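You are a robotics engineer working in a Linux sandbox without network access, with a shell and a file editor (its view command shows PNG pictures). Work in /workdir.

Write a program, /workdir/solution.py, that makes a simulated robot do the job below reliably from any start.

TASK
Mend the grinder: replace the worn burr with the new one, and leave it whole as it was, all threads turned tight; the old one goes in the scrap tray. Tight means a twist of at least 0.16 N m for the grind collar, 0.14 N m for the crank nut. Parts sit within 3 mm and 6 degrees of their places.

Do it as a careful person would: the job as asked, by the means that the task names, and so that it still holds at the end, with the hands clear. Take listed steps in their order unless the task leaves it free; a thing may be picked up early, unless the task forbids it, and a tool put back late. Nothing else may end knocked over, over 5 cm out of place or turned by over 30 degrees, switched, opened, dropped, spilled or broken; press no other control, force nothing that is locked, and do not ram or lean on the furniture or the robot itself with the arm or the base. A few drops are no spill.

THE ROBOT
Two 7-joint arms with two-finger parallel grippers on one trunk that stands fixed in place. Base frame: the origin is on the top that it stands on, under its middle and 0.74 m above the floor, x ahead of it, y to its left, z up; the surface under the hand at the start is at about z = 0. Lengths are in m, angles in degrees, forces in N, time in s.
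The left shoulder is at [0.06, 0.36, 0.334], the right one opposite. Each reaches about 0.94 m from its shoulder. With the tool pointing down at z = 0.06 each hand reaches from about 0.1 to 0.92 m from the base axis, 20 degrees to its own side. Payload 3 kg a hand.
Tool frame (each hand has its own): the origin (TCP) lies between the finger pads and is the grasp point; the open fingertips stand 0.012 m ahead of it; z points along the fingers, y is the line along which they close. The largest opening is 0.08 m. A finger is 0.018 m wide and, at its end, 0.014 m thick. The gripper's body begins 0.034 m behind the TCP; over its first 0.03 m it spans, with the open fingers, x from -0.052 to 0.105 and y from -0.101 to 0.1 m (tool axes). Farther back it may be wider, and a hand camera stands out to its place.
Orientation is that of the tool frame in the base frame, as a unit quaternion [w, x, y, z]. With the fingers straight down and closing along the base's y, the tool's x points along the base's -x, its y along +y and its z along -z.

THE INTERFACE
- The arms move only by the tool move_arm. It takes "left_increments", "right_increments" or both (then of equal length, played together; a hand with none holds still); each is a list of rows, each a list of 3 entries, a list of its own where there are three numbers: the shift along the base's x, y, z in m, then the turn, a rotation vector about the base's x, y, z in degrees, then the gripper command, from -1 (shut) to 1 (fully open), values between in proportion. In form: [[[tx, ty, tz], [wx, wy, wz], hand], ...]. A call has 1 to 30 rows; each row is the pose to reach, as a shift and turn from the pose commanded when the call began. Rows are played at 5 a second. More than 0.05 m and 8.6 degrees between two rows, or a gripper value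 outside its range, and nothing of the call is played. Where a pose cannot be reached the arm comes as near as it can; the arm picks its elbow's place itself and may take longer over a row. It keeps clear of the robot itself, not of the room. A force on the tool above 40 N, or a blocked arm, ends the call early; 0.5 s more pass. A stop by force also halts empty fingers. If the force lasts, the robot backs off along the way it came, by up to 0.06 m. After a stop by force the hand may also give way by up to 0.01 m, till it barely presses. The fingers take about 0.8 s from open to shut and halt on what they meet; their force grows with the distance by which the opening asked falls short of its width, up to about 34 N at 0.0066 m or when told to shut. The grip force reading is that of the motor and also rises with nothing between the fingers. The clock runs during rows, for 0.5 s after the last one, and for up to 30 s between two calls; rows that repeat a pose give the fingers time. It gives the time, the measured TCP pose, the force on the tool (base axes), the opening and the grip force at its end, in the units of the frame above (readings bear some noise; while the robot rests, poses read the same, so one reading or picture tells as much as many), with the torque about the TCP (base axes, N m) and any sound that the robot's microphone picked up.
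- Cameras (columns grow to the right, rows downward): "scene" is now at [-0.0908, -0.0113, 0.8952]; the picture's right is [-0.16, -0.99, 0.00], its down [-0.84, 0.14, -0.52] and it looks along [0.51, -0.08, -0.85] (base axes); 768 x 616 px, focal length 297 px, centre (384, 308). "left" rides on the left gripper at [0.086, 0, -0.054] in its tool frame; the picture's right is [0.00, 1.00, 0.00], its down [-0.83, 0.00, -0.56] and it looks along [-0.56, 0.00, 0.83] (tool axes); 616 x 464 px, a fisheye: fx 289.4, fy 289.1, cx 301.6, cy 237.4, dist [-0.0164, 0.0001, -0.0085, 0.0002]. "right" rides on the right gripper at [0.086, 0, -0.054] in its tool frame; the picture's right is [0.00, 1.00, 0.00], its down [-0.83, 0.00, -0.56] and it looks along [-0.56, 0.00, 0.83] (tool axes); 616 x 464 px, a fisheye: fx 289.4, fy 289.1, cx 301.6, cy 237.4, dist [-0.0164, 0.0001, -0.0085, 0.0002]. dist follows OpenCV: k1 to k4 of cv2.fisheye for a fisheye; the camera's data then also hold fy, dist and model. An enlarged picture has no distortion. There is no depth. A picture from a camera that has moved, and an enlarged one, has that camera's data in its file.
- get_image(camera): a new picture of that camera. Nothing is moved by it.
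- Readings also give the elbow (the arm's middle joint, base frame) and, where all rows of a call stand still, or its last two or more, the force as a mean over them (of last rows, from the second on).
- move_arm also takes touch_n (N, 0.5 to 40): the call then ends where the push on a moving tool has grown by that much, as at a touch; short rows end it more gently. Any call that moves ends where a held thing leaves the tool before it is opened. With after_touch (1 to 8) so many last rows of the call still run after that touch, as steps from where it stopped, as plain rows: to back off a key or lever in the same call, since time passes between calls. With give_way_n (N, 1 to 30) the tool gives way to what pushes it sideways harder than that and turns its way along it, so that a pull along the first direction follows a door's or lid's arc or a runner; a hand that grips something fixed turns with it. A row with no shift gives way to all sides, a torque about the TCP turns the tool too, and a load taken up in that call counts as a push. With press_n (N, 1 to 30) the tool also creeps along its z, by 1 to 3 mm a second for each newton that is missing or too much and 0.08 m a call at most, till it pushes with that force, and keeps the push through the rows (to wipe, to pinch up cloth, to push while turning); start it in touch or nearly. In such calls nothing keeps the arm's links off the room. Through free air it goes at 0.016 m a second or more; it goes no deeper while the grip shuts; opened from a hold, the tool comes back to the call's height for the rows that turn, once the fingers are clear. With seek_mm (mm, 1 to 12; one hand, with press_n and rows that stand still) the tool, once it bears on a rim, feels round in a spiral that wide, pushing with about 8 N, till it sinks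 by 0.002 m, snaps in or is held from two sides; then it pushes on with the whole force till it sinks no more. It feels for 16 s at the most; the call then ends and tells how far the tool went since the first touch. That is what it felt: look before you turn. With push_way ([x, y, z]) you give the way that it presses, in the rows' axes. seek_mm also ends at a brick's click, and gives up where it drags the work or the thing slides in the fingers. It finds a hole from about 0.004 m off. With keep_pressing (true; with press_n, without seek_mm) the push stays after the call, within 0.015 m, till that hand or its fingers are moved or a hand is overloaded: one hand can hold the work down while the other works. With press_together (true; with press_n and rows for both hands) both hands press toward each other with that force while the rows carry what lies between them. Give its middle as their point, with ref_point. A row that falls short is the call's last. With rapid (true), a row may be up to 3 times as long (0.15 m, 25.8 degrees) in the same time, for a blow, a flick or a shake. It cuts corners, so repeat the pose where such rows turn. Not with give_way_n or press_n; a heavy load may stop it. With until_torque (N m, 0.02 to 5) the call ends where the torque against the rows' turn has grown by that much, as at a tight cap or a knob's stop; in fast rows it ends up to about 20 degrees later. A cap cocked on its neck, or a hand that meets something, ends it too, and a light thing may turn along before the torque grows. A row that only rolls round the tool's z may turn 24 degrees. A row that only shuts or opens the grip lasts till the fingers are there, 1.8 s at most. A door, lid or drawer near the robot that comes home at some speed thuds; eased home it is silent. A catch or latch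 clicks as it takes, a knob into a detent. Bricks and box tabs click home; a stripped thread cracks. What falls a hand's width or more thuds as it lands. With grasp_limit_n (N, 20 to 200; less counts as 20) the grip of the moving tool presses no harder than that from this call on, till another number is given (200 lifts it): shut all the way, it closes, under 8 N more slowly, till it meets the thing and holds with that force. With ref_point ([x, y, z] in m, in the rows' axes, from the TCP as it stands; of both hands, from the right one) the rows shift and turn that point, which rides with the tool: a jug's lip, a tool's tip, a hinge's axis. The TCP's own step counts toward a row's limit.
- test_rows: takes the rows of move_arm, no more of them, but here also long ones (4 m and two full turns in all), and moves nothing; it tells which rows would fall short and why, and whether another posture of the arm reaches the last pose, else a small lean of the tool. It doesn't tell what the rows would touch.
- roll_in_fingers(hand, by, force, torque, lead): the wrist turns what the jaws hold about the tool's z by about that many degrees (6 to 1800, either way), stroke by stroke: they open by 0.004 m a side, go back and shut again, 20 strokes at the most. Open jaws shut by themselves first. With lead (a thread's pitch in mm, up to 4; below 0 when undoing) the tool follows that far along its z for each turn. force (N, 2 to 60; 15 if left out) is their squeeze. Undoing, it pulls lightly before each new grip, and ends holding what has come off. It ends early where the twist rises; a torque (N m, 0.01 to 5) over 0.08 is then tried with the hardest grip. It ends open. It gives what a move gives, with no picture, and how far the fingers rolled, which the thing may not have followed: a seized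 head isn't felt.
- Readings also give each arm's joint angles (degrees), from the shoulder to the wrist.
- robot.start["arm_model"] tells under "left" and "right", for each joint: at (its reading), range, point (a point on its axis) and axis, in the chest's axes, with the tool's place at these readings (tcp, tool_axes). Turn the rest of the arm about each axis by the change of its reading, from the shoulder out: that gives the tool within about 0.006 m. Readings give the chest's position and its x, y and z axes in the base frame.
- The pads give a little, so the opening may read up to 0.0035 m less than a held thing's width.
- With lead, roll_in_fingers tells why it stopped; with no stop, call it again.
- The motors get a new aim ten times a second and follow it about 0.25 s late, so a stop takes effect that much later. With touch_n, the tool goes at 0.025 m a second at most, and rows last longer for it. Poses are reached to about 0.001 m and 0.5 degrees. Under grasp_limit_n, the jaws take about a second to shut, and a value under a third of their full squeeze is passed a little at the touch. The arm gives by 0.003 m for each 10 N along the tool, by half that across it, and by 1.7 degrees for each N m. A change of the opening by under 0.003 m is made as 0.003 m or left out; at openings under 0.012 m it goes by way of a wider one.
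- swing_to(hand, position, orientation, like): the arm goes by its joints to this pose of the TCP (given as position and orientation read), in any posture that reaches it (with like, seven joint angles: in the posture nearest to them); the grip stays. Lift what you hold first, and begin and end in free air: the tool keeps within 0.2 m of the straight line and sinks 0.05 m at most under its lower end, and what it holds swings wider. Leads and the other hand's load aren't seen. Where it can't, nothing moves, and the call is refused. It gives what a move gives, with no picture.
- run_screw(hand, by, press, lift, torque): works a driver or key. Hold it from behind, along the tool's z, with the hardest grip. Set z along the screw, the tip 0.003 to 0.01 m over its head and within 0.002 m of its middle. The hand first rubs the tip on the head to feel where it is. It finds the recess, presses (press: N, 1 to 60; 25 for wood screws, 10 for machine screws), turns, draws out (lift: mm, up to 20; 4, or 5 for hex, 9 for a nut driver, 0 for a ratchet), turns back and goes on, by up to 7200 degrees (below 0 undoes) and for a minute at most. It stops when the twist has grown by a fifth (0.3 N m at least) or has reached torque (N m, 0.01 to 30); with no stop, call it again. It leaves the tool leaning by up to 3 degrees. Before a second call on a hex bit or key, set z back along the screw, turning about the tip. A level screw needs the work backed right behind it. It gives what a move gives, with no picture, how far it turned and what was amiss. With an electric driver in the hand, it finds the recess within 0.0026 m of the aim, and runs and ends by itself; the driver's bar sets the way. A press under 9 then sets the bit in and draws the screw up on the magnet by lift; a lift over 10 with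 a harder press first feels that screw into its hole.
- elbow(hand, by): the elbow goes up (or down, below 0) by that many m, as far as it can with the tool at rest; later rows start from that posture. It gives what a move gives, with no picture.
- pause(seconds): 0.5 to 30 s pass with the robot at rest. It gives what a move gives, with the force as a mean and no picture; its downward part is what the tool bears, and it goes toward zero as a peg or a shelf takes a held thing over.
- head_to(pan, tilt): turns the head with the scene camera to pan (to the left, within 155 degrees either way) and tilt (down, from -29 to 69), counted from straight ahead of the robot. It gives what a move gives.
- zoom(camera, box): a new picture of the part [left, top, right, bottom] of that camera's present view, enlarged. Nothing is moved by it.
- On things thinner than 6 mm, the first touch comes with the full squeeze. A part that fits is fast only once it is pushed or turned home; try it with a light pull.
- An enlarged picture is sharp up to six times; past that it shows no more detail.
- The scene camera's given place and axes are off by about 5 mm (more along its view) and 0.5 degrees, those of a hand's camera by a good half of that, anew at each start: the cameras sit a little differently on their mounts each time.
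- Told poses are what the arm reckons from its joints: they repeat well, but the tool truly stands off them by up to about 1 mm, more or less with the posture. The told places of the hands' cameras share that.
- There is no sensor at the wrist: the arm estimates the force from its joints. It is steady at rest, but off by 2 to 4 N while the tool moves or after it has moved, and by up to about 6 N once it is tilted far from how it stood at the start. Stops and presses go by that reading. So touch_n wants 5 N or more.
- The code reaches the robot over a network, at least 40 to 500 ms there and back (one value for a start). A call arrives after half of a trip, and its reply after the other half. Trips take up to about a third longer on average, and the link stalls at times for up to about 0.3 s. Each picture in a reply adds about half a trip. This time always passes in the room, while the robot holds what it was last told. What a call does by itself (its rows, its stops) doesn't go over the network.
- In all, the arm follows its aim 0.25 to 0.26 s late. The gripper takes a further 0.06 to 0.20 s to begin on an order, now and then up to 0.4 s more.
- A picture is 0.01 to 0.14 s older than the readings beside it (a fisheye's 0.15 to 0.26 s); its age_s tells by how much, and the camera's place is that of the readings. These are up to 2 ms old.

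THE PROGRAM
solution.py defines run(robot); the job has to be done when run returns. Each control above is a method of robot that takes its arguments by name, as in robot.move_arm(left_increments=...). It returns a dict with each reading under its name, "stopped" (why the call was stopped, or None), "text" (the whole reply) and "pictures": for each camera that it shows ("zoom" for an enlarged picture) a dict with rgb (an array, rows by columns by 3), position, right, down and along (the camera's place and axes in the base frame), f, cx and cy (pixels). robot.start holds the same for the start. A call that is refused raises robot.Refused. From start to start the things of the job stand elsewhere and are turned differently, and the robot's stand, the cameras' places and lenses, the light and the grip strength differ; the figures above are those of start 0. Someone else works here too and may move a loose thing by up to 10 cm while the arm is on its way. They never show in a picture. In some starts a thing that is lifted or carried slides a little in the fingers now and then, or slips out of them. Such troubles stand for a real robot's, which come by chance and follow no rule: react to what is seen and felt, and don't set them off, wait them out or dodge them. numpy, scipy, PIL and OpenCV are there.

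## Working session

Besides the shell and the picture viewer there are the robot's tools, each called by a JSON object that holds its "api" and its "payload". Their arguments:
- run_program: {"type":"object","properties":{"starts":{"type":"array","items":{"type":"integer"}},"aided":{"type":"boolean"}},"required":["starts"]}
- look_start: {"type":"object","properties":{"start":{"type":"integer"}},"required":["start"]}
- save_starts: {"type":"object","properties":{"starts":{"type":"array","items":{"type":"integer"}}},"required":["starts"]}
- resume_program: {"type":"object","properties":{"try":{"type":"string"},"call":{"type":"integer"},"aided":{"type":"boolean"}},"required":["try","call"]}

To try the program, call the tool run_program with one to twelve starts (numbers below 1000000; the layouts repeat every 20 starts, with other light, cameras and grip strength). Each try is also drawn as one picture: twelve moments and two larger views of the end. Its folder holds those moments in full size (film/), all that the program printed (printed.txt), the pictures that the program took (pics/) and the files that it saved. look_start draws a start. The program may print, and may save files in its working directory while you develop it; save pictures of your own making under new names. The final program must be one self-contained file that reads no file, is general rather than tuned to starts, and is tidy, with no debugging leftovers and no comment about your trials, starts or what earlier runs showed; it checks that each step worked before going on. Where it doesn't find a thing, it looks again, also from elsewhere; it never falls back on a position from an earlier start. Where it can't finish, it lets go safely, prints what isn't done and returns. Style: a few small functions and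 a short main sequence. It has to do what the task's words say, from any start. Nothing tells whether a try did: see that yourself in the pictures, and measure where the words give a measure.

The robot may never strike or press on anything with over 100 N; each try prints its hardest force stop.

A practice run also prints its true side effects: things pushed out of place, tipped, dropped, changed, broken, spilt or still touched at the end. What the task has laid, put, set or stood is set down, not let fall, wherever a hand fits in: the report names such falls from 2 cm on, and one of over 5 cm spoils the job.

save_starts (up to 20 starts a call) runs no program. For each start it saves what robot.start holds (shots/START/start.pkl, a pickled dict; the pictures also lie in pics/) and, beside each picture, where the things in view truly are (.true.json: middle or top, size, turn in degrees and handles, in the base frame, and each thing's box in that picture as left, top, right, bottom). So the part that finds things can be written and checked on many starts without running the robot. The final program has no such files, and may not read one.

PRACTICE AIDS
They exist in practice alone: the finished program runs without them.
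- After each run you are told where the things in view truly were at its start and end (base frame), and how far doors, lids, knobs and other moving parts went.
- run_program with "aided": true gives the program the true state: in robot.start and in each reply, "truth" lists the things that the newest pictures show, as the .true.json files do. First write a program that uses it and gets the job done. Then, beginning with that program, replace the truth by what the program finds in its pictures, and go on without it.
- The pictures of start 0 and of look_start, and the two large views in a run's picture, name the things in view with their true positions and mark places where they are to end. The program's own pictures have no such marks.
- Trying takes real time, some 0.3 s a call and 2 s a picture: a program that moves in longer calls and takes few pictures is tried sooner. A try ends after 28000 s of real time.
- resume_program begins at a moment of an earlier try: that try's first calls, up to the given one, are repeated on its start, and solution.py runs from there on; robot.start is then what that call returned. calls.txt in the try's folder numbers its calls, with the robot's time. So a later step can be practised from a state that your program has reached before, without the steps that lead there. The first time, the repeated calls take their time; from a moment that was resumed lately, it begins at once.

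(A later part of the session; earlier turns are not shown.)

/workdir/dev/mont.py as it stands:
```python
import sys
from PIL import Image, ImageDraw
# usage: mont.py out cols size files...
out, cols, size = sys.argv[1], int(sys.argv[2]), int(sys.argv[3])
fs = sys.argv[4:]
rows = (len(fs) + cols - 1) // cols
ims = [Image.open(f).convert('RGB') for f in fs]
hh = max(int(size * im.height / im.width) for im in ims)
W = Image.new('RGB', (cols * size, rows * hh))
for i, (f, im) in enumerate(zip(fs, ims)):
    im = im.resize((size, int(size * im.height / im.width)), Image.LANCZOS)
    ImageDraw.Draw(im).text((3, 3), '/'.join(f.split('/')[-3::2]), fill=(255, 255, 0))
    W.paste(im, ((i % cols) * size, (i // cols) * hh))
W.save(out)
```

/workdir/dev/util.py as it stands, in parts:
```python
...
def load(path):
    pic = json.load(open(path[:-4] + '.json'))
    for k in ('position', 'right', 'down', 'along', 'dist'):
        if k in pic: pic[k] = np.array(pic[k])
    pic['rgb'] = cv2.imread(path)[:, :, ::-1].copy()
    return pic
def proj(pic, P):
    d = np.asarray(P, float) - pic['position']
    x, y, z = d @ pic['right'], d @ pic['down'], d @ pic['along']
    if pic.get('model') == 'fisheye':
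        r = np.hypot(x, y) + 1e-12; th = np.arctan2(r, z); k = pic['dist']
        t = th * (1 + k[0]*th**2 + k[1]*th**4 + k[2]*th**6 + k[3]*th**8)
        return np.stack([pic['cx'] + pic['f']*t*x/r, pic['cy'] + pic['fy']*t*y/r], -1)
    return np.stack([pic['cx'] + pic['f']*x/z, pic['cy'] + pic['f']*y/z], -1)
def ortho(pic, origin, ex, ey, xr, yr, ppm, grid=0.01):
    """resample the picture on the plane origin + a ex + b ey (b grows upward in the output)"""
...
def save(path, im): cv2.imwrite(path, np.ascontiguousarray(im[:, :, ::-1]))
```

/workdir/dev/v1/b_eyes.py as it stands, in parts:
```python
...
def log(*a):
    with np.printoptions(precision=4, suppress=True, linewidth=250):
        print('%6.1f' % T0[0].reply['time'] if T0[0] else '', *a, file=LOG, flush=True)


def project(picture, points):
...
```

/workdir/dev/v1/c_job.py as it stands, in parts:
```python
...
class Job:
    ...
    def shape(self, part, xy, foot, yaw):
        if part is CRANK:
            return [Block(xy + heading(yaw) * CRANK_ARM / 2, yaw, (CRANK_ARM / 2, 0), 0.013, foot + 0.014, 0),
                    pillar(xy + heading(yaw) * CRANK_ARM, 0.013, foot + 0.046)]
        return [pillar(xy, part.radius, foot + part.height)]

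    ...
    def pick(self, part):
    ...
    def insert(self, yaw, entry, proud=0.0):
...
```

View /workdir/pics/walls.png

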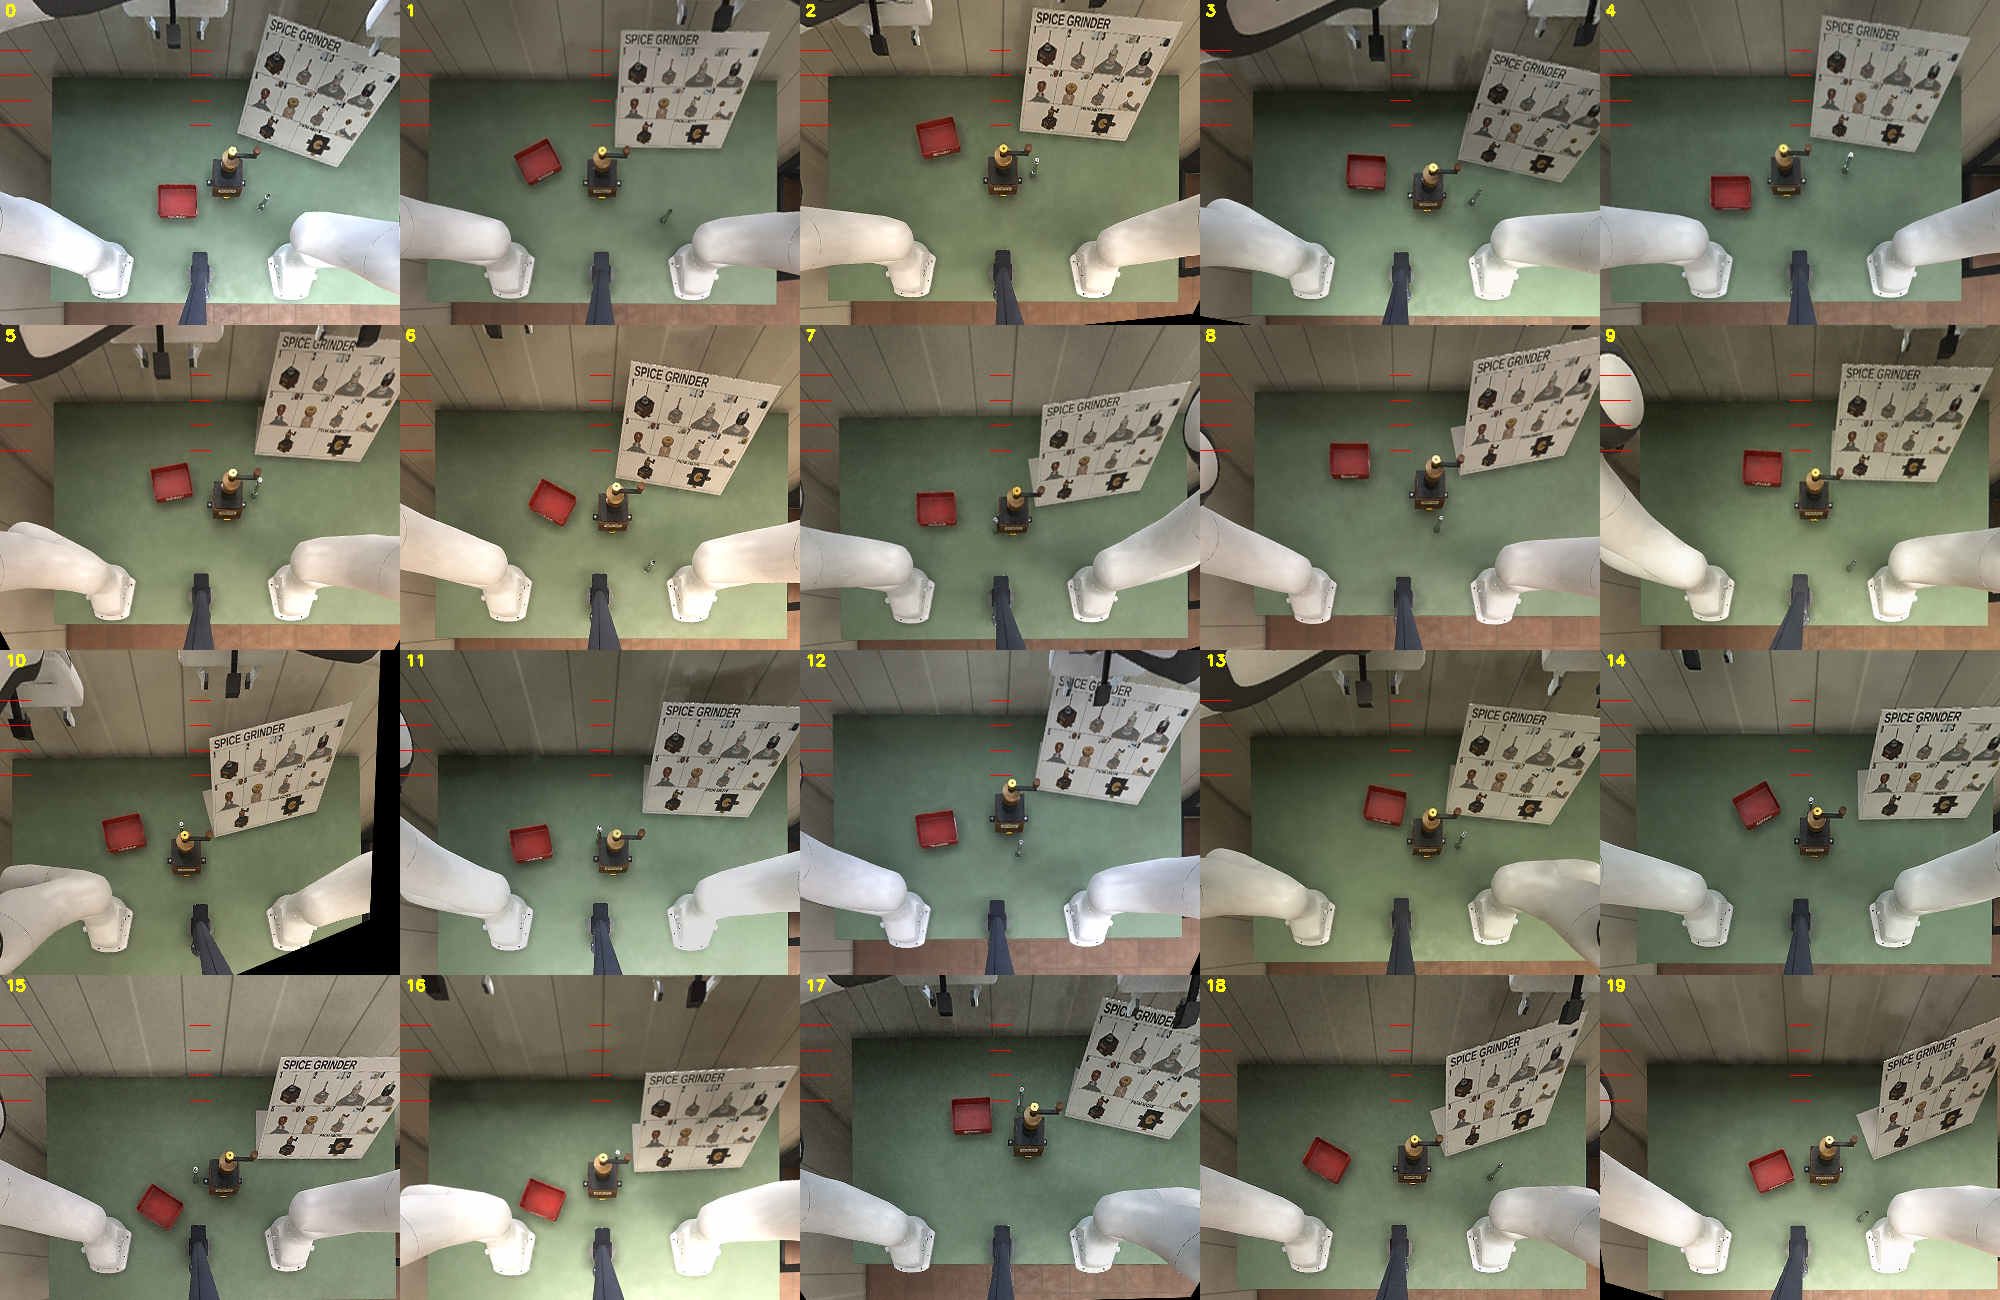

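```bash
cd /workdir; cat > dev/index.py <<'E'
import re, glob, json, numpy as np, os
def index(run):
    """list of dict(tag, name, centre, yaw, tilt, foot_top, tcp, yt, gap, zoom, full) for a run with SEE lines"""
    src = run + '/log.txt' if os.path.exists(run + '/log.txt') else run + '/printed.txt'
    pics = sorted(glob.glob(run + '/pics/*.png'), key=lambda p: int(os.path.basename(p).split('_')[0]))
    pairs = []
    for i, p in enumerate(pics):
        if p.endswith('_right.png') and not os.path.basename(p).startswith('000'):
            z = pics[i + 1] if i + 1 < len(pics) and pics[i + 1].endswith('zoom.png') else None
            pairs.append((p, z))
    out = []
    for l in open(src):
        m = re.match(r'\s*([\d.]+) SEE (calib|mounted|gripped|lifted|carried|parked|loose|between|over post|inserted|released|proof|end) ([a-z ]+) (None|\((\[.*?\]), (\S+), (\d+), (\[.*?\])\)) tcp \[(.*?)\] \[(.*?)\] gap (\S+)', l)
        if m:
            d = dict(tag=m.group(2), name=m.group(3), tcp=np.array(m.group(9).split(), float), yt=np.array(m.group(10).split(), float), gap=float(m.group(11)))
            if m.group(4) != 'None':
                d.update(centre=np.array(eval(m.group(5))), yaw=float(m.group(6)), tilt=int(m.group(7)), ft=eval(m.group(8)))
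            out.append(d)
    for d, (p, z) in zip(out, pairs):
        d['full'], d['zoom'] = p, z
    return out, len(pairs)
if __name__ == '__main__':
    import sys
    o, n = index(sys.argv[1]); print(len(o), n)
    for d in o: print(d['tag'], '|', d['name'], '|', d['zoom'][-12:-9] if d.get('zoom') else None, end=' ; ')
E
python3 dev/index.py runs/019_start4; cat runs/019_start4/pics/012_zoom.json; cat runs/019_start4/pics/011_right.json
```

```text
95 95
calib | crank nut | 012 ; calib | crank nut | 016 ; calib | crank nut | 021 ; calib | crank nut | 027 ; calib | crank nut | 032 ; calib | crank nut | 037 ; mounted | crank nut | 040 ; gripped | crank nut | 045 ; lifted | crank nut | 078 ; carried | crank nut | 084 ; parked | crank nut | 091 ; mounted | grinder crank | 095 ; gripped | grinder crank | 100 ; lifted | grinder crank | 104 ; carried | grinder crank | 110 ; parked | grinder crank | 117 ; mounted | hopper cover | 121 ; gripped | hopper cover | 126 ; lifted | hopper cover | 130 ; carried | hopper cover | 136 ; parked | hopper cover | 142 ; mounted | copper hopper | 147 ; gripped | copper hopper | 151 ; lifted | copper hopper | 155 ; carried | copper hopper | 161 ; parked | copper hopper | 168 ; mounted | grind collar | 172 ; gripped | grind collar | 176 ; lifted | grind collar | 203 ; carried | grind collar | 213 ; parked | grind collar | 219 ; mounted | grinding ring | 224 ; gripped | grinding ring | 228 ; lifted | grinding ring | 232 ; carried | grinding ring | 263 ; parked | grinding ring | 269 ; mounted | worn burr | 274 ; gripped | worn burr | 278 ; lifted | worn burr | 282 ; carried | worn burr | 288 ; parked | worn burr | 294 ; loose | new burr | 301 ; between | new burr | 305 ; gripped | new burr | 308 ; lifted | new burr | 311 ; over post | new burr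 | 315 ; inserted | new burr | 319 ; released | new burr | 323 ; loose | grinding ring | 332 ; between | grinding ring | 336 ; gripped | grinding ring | 339 ; lifted | grinding ring | 342 ; over post | grinding ring | 347 ; inserted | grinding ring | 350 ; released | grinding ring | 354 ; loose | grind collar | 359 ; between | grind collar | 363 ; gripped | grind collar | 367 ; lifted | grind collar | 370 ; over post | grind collar | 374 ; inserted | grind collar | 377 ; proof | grind collar | 402 ; proof | grind collar | 407 ; proof | grind collar | 413 ; released | grind collar | 417 ; loose | copper hopper | 422 ; between | copper hopper | 426 ; gripped | copper hopper | 429 ; lifted | copper hopper | 432 ; over post | copper hopper | 436 ; inserted | copper hopper | 443 ; released | copper hopper | 451 ; loose | hopper cover | 456 ; between | hopper cover | 460 ; gripped | hopper cover | 463 ; lifted | hopper cover | 466 ; over post | hopper cover | 470 ; inserted | hopper cover | 474 ; released | hopper cover | 478 ; loose | grinder crank | 483 ; between | grinder crank | 487 ; gripped | grinder crank | 490 ; lifted | grinder crank | 493 ; over post | grinder crank | 497 ; inserted | grinder crank | 506 ; released | grinder crank | 510 ; loose | crank nut | 515 ; between | crank nut | 519 ; gripped | crank nut | 522 ; lifted | crank nut | 525 ; over post | crank nut | 529 ; inserted | crank nut | 532 ; proof | crank nut | 556 ; released | crank nut | 560 ; end | grinder crank | 564 ; {"position": [0.3475, 0.0413, 0.349], "right": [-0.3408, 0.9401, -0.0026], "down": [0.9238, 0.3343, -0.1867], "along": [-0.1747, -0.0661, -0.9824], "f": 856.9, "cx": 302.4, "cy": -28.6, "age_s": 0.249}{"position": [0.3477, 0.0412, 0.3488], "right": [-0.3408, 0.9401, -0.0028], "down": [0.9237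, 0.3343, -0.1873], "along": [-0.1751, -0.0665, -0.9823], "f": 289.4, "cx": 301.6, "cy": 237.4, "fy": 289.1, "dist": [-0.0164, 0.0001, -0.0085, 0.0002], "model": "fisheye", "age_s": 0.251}
```

```bash
cd /workdir; R=runs/019_start4/pics; python3 dev/mont.py pics/m1.png 5 400 $R/{012,016,040,045,091,095,117,121,126,142,147,168,172,219,224,269,274,294,301,323}_zoom.png
```

```text
(no output)
```

View /workdir/pics/m1.png

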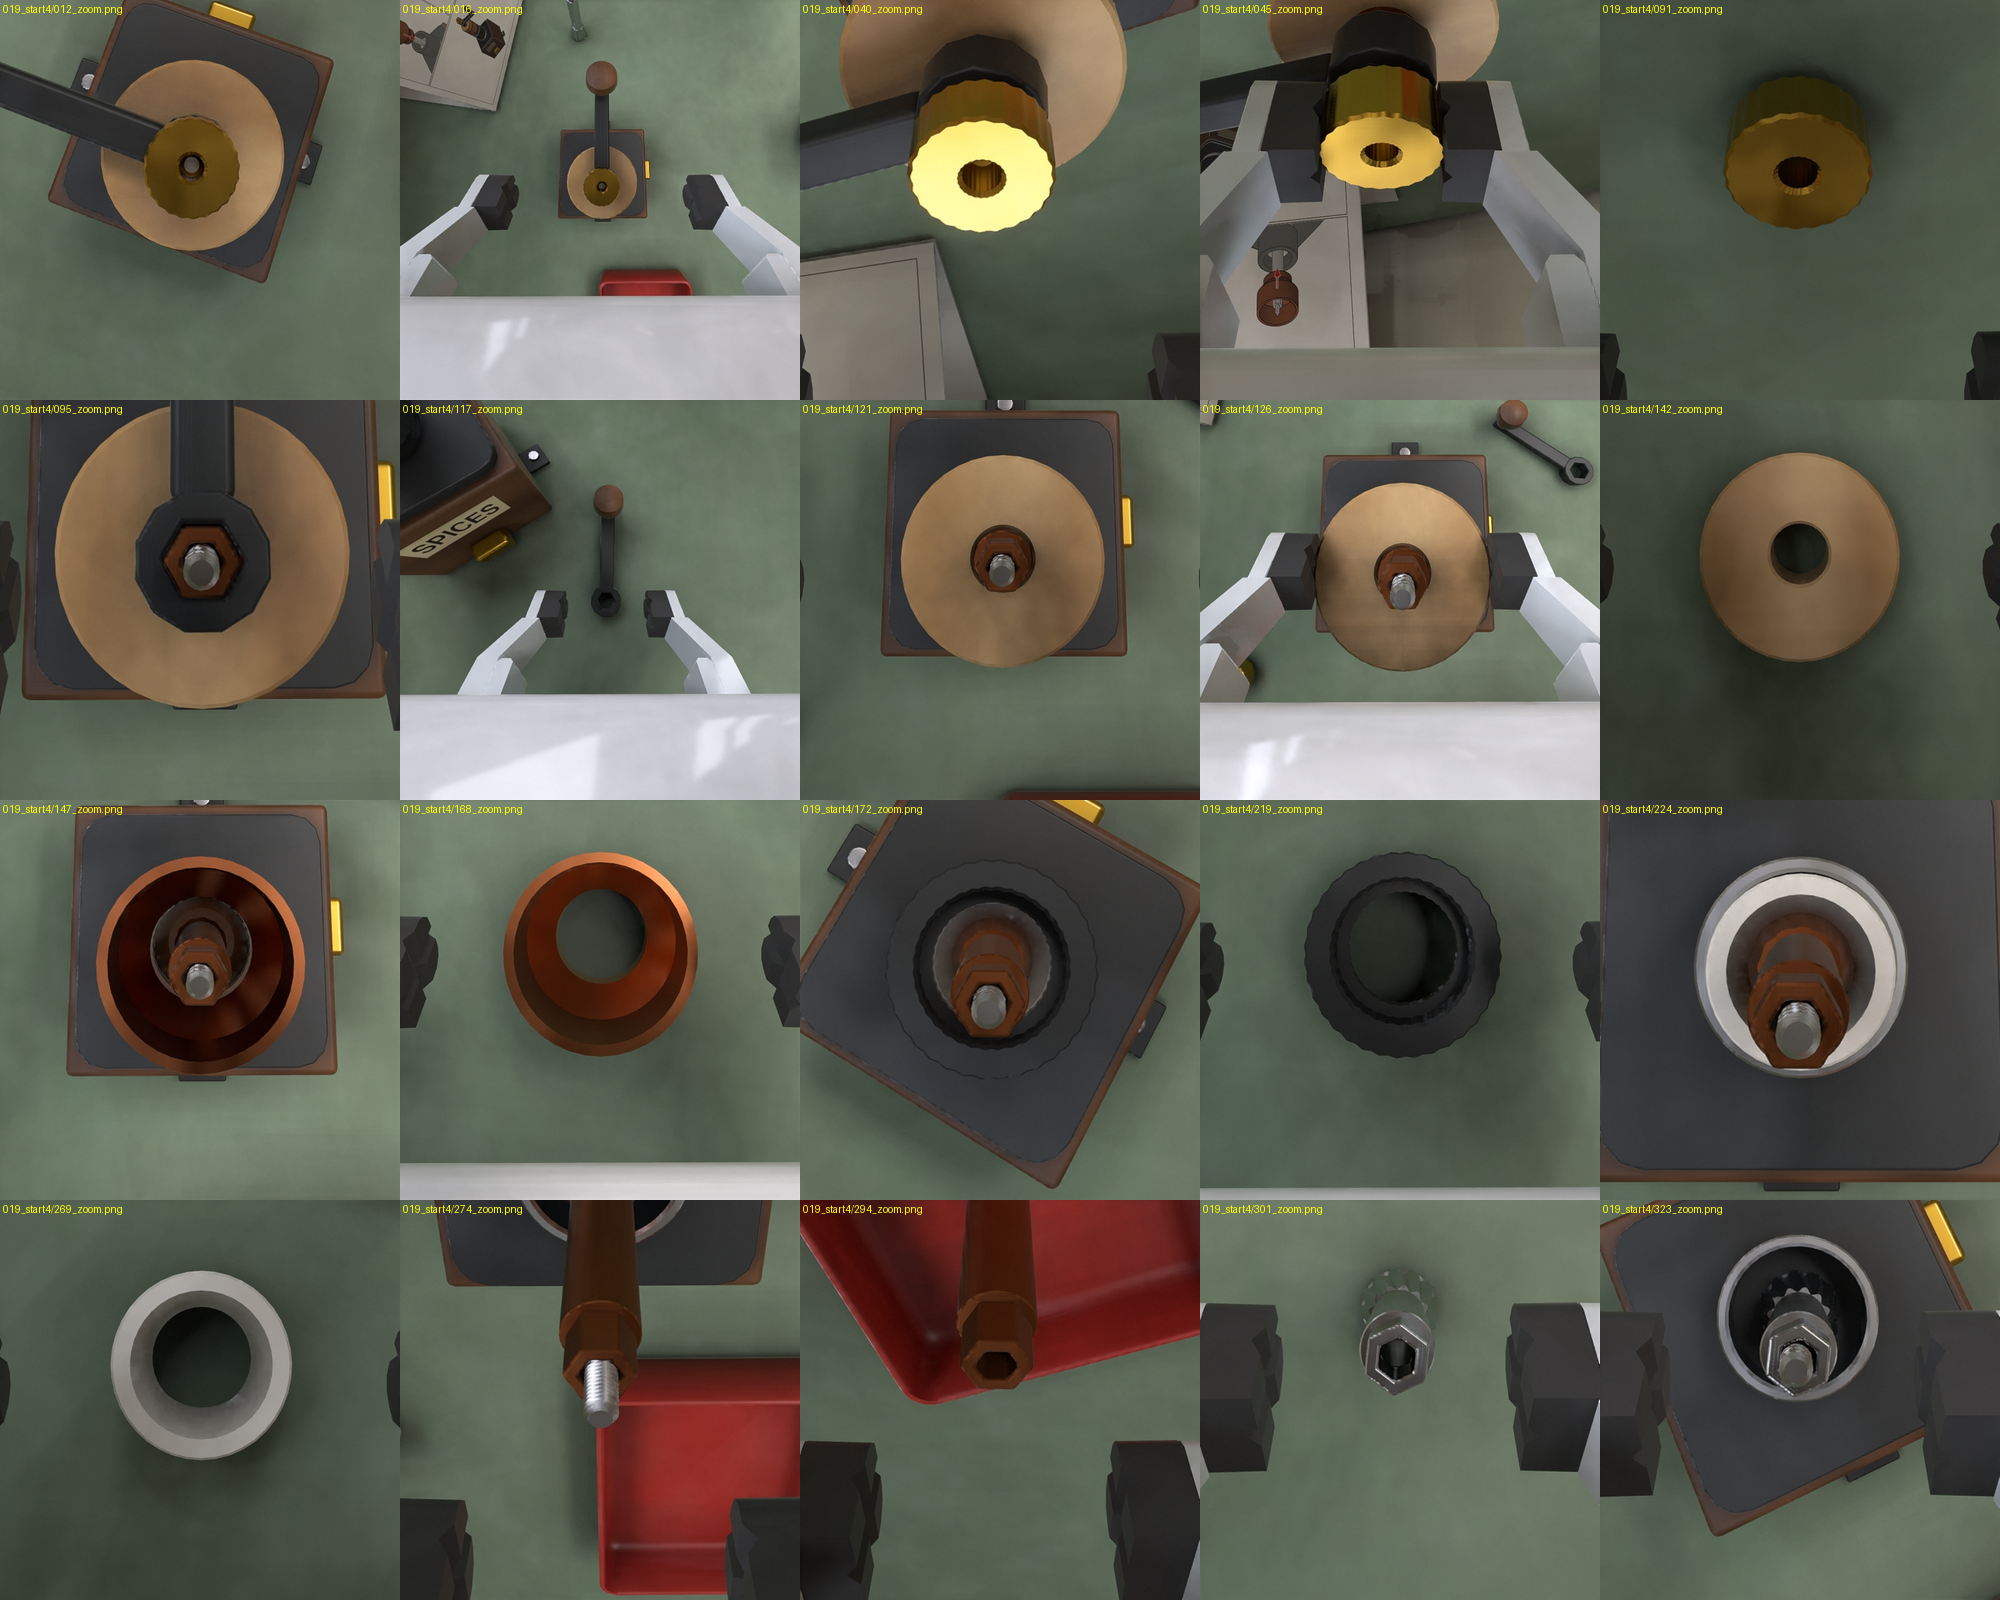

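```bash
cd /workdir; cat > dev/t2.py <<'E'
import sys; sys.path.insert(0,'dev')
from util import *
ims=[]
for s in (2,3,4,5,6,7,8,9,10,11,12,13):
    t={x['name']:x for x in json.load(open(f'shots/{s}/pics/000_scene.true.json'))['things']}
    c=np.array(t['new burr']['centre']) if 'new burr' in t else np.array([0.3,0,0])
    best=None
    for k in ('004','006','008'):
        p=load(f'runs/019_start{s}/pics/{k}_zoom.png'); uv=proj(p,c); h,w=p['rgb'].shape[:2]
        m=min(uv[0],w-uv[0],uv[1],h-uv[1])
        if best is None or m>best[0]: best=(m,p)
    p=best[1]
    im=ortho(p,[c[0]+0.03,c[1],0],[0,-1,0],[1,0,0],(-0.1,0.1),(-0.1,0.1),1500,grid=0)
    cv2.putText(im,'%d f%d %dx%d'%(s,p['f'],*p['rgb'].shape[:2]),(5,15),0,0.5,(255,255,0),1)
    ims.append(im[:300,:300])
W=np.vstack([np.hstack(ims[i*6:i*6+6]) for i in range(2)])
save('pics/m1.png',W)
E
python3 dev/t2.py
```

```text
Traceback (most recent call last):
  File "/workdir/dev/t2.py", line 9, in <module>
    p=load(f'runs/019_start{s}/pics/{k}_zoom.png'); uv=proj(p,c); h,w=p['rgb'].shape[:2]
  File "/workdir/dev/util.py", line 3, in load
    pic = json.load(open(path[:-4] + '.json'))
                    ~~~~^^^^^^^^^^^^^^^^^^^^^
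FileNotFoundError: [Errno 2] No such file or directory: 'runs/019_start9/pics/004_zoom.json'
```

View /workdir/pics/m1.png

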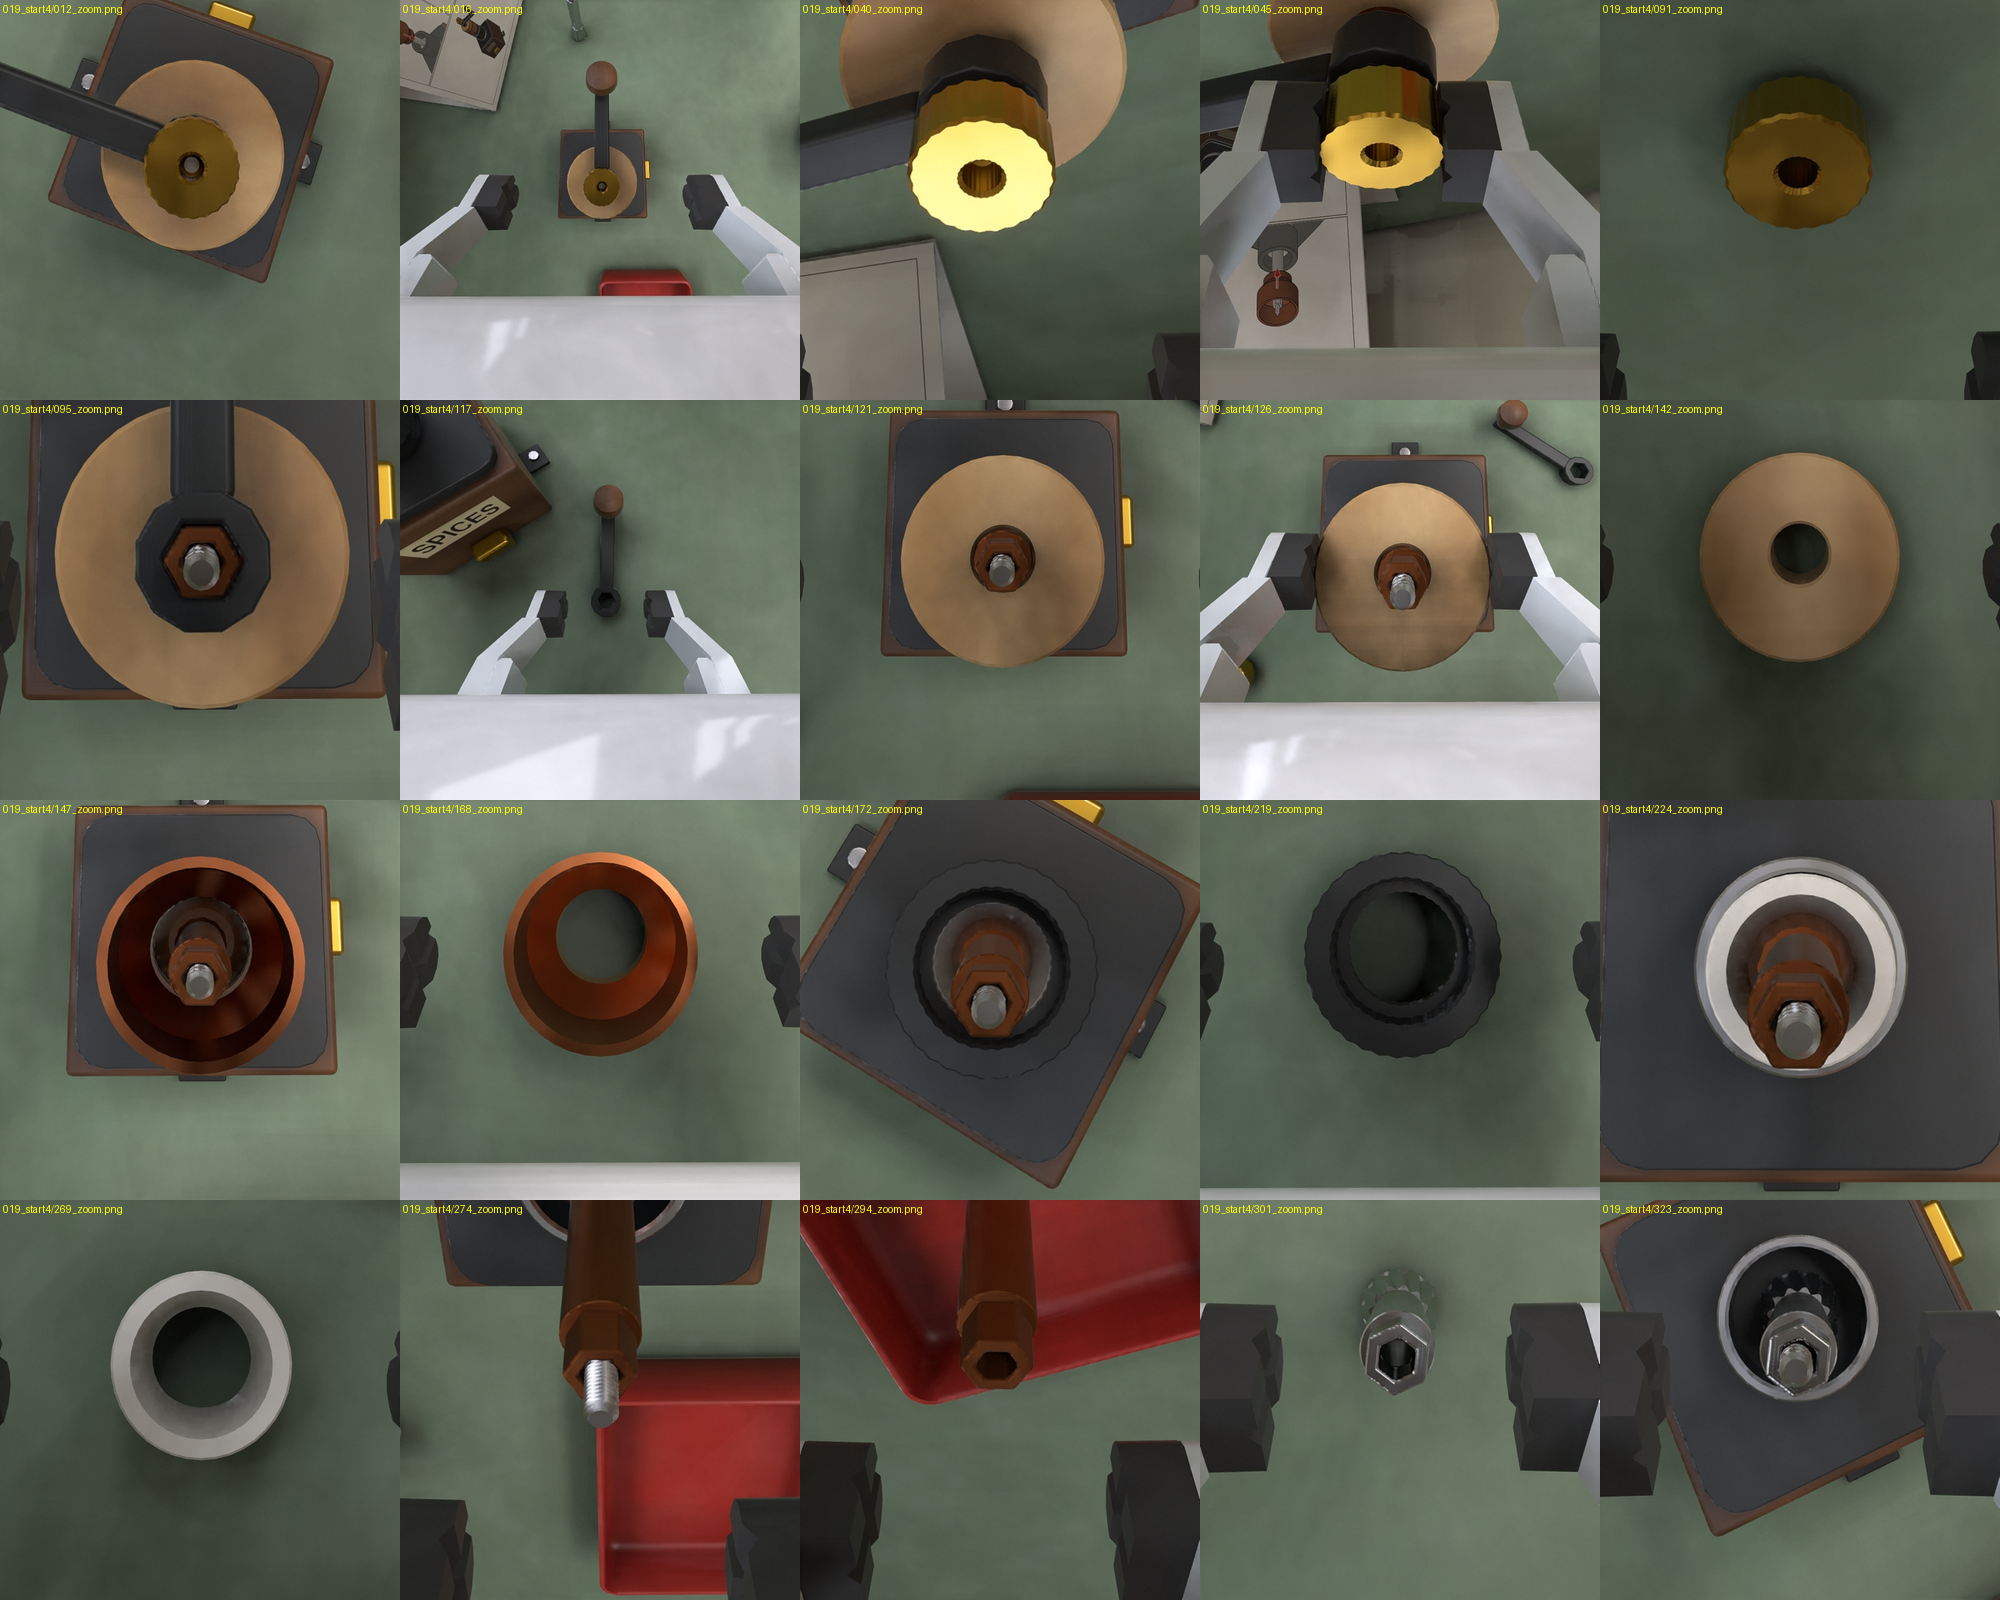

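```bash
cd /workdir; sed -i "s|for k in ('004','006','008'):|for k in sorted(glob.glob(f'runs/019_start{s}/pics/0*_zoom.png'))[:3]:|; s|p=load(f'runs/019_start{s}/pics/{k}_zoom.png')|p=load(k)|" dev/t2.py; rm pics/m1.png; python3 dev/t2.py
```

```text
(no output)
```

View /workdir/pics/m1.png

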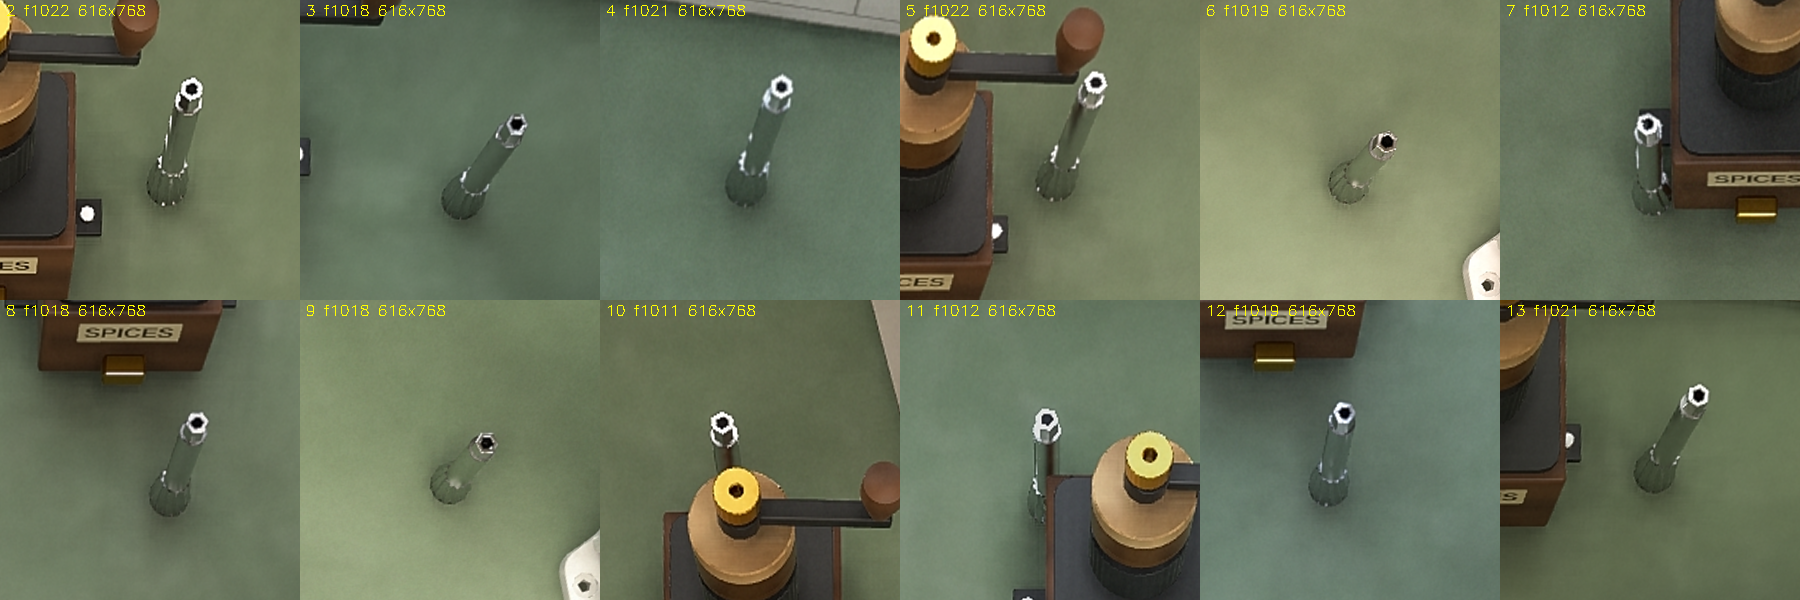

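```bash
cd /workdir
mkdir -p dev/v2; cat > dev/vis.py <<'E'
import numpy as np, cv2
from collections import namedtuple
from scipy.spatial.transform import Rotation
from util import proj as project

Spot = namedtuple('Spot', 'place yaw lean score', defaults=(0, 0, 0))

def disc(radius, z, sides=48, x=0):
    angles = (np.arange(sides) + 0.5) * 2 * np.pi / sides
    corner = radius / np.cos(np.pi / sides)
    return np.c_[x + corner * np.cos(angles), corner * np.sin(angles), np.full(sides, z)] / 1000

def turned(*profile, **kind):
    rings = [disc(r, z, **kind) for r, z in profile]
    return [np.vstack(pair) for pair in zip(rings, rings[1:])]

def face(z, outer, inner, up=1, sides=48, hole=48):
    return [disc(outer, z, sides), disc(inner, z + 0.05 * up, hole)]

def placed(solids, spot):
    turn = Rotation.from_euler('ZY', [spot.yaw, spot.lean], degrees=True).as_matrix()
    return [solid @ turn.T + spot.place for solid in solids]

def ground(picture, pixel, z):
    pixel = np.asarray(pixel, float)
    ray = picture['along'] + ((pixel[..., :1] - picture['cx']) * picture['right'] + (pixel[..., 1:] - picture['cy']) * picture['down']) / picture['f']
    return picture['position'] + ray * (z - picture['position'][2]) / ray[..., 2:]

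def shrink(picture, factor):
    rgb = cv2.resize(picture['rgb'].astype(np.float32), None, fx=1 / factor, fy=1 / factor, interpolation=cv2.INTER_AREA)
    return dict(picture, rgb=rgb, f=picture['f'] / factor, cx=(picture['cx'] + 0.5) / factor - 0.5, cy=(picture['cy'] + 0.5) / factor - 0.5)

SIG, FLOOR, DIL = 1.0, 12, 5
def edges(image, noise=None):
    smooth = cv2.GaussianBlur(image.astype(np.float32), (0, 0), SIG)
    x, y = (np.atleast_3d(cv2.Sobel(smooth, -1, *way)) for way in ((1, 0), (0, 1)))
    xx, yy, xy = (x * x).sum(2), (y * y).sum(2), (x * y).sum(2)
    floor = noise or FLOOR * np.median(xx + yy) + 1
    return np.dstack([xx - yy, 2 * xy]) / (cv2.dilate(xx + yy, np.ones((DIL, DIL))) + np.float32(floor))[..., None]

def sketch(picture, solids):
    solids = sorted(solids, key=lambda s: -np.linalg.norm(s.mean(0) - picture['position']))
    outlines = [project(picture, s) for s in solids]
    corner = np.floor(np.vstack(outlines).min(0)) - 4
    size = (np.vstack(outlines).max(0) - corner + 5).astype(int)
    canvas = np.zeros(size[::-1] * 3, np.uint8)
    for index, outline in enumerate(outlines):
        cv2.fillConvexPoly(canvas, cv2.convexHull(np.int32(((outline - corner) * 3 + 1) * 16)), 80 + index * 67 % 170, shift=4)
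    return cv2.resize(canvas, tuple(size), interpolation=cv2.INTER_AREA), corner

def match(picture, solids, spots, reach, every=False):
    if 'edges' not in picture: picture['edges'] = edges(picture['rgb'])
    found = []
    for spot in spots:
        shape = placed(solids, spot)
        mark = max((s.mean(0) for s in shape), key=lambda p: p[2])
        canvas, corner = sketch(picture, shape)
        pattern = edges(canvas, 1)
        slack = int(reach * picture['f'] / np.linalg.norm(mark - picture['position'])) + 1
        window = cv2.warpAffine(picture['edges'], np.c_[np.eye(2), slack - corner], (canvas.shape[1] + 2 * slack, canvas.shape[0] + 2 * slack))
        scores = cv2.matchTemplate(window, pattern, cv2.TM_CCORR) / (pattern ** 2).sum()
        _, score, _, peak = cv2.minMaxLoc(cv2.resize(scores, None, fx=3, fy=3, interpolation=cv2.INTER_CUBIC))
        shift = ground(picture, project(picture, mark) + (np.array(peak) - 1) / 3 - slack, mark[2]) - mark
        found.append(spot._replace(place=spot.place + shift, score=score))
    return found if every else max(found, key=lambda s: s.score)
E
cat > dev/t3.py <<'E'
import sys; sys.path.insert(0,'dev')
from util import *; from vis import *; from index import index
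from scipy.optimize import least_squares
import time
top = [disc(29,164)]+turned((12,181),(12,197))+face(197,12,4)
cal={}
for s in (2,3,4,5,6,7,8,9,10,11,12,13):
    o,n=index(f'runs/019_start{s}')
    obs=[]
    for d in [d for d in o if d['tag']=='calib']:
        p=shrink(load(d['zoom']),2); t=time.time()
        row=[]
        for model,z in ((face(197,12,4),0.197),([disc(29,164)],0.164)):
            b=match(p,model,[Spot(np.r_[d['centre'][:2],dz]) for dz in np.arange(-0.006,0.0061,0.001)],0.01)
            obs.append((p,z,project(p,b.place+[0,0,z]),b))
    def res(x):
        r=[]
        for p,z,uv,b in obs:
            A=np.array([p['right'],p['down'],p['along']]).T
            q=dict(p,position=p['position']+A@x[:3])
            r+=list((project(q,np.r_[x[3:5],z+x[5]])-uv)/p['f']*np.linalg.norm(b.place+[0,0,z]-p['position']))
        return np.array(r)*1000
    c=o[0]['centre'][:2]
    f=least_squares(res,np.r_[0,0,0,c,0],loss='soft_l1',f_scale=0.3,x_scale=0.001)
    with np.printoptions(precision=2,suppress=True,linewidth=200):
        print(s,'cam',f.x[:3]*1000,'axis err',(f.x[3:5]-c)*1000,'dz %.2f'%(f.x[5]*1000),'rms %.2f max %.2f'%(np.sqrt((f.fun**2).mean()),abs(f.fun).max()),'scores',np.array([b.score for *_,b in obs]))
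E
python3 dev/t3.py
```

```text
2 cam [0.48 1.45 7.83] axis err [ 0.57 -2.12] dz 2.33 rms 0.42 max 1.43 scores [0.71 0.86 0.71 0.81 0.69 0.81 0.71 0.55 0.61 0.43 0.9  0.53]
3 cam [-0.46  2.81  3.81] axis err [-0.93  1.12] dz 1.80 rms 0.25 max 0.80 scores [0.66 0.86 0.64 0.75 0.63 0.78 0.64 0.55 0.49 0.46 0.94 0.44]
4 cam [1.44 4.77 7.16] axis err [-1.08 -1.42] dz 2.91 rms 0.26 max 0.82 scores [0.68 0.87 0.73 0.8  0.67 0.77 0.68 0.55 0.42 0.41 0.94 0.5 ]
5 cam [-3.94  1.44 -1.  ] axis err [-0.13 -1.35] dz 1.00 rms 0.30 max 1.17 scores [0.65 0.87 0.7  0.81 0.67 0.78 0.69 0.54 0.47 0.48 0.82 0.51]
6 cam [ 1.45 -0.47  1.8 ] axis err [1.05 1.97] dz 1.39 rms 0.33 max 1.01 scores [0.7  0.87 0.76 0.81 0.68 0.8  0.75 0.57 0.4  0.51 0.85 0.54]
7 cam [-1.08  3.02  5.42] axis err [ 0.98 -1.27] dz 1.38 rms 0.37 max 1.63 scores [0.67 0.87 0.74 0.78 0.69 0.78 0.66 0.46 0.56 0.41 0.92 0.48]
8 cam [2.28 3.34 5.  ] axis err [-1.71 -0.49] dz 1.78 rms 0.25 max 1.03 scores [0.65 0.85 0.75 0.8  0.68 0.8  0.68 0.55 0.58 0.47 0.93 0.48]
9 cam [-1.9  3.2  3.2] axis err [-0.43 -1.34] dz 1.58 rms 0.35 max 1.37 scores [0.72 0.88 0.7  0.73 0.64 0.77 0.64 0.53 0.56 0.42 0.94 0.48]
10 cam [-1.82  2.63  2.53] axis err [-0.06 -2.27] dz 1.60 rms 0.34 max 1.51 scores [0.69 0.86 0.72 0.82 0.72 0.78 0.71 0.54 0.58 0.45 0.91 0.51]
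11 cam [-2.28  2.07  1.92] axis err [-0.06  1.34] dz 1.06 rms 0.33 max 1.33 scores [0.7  0.88 0.75 0.8  0.67 0.78 0.65 0.55 0.52 0.49 0.94 0.52]
12 cam [ 2.91  1.15 -8.74] axis err [ 1.46 -0.28] dz -1.24 rms 0.60 max 1.71 scores [0.7  0.49 0.71 0.69 0.52 0.44 0.61 0.37 0.51 0.49 0.46 0.33]
13 cam [0.43 1.41 8.29] axis err [-0.67  0.65] dz 1.85 rms 0.29 max 1.08 scores [0.69 0.87 0.71 0.72 0.66 0.79 0.66 0.55 0.54 0.46 0.93 0.54]
```

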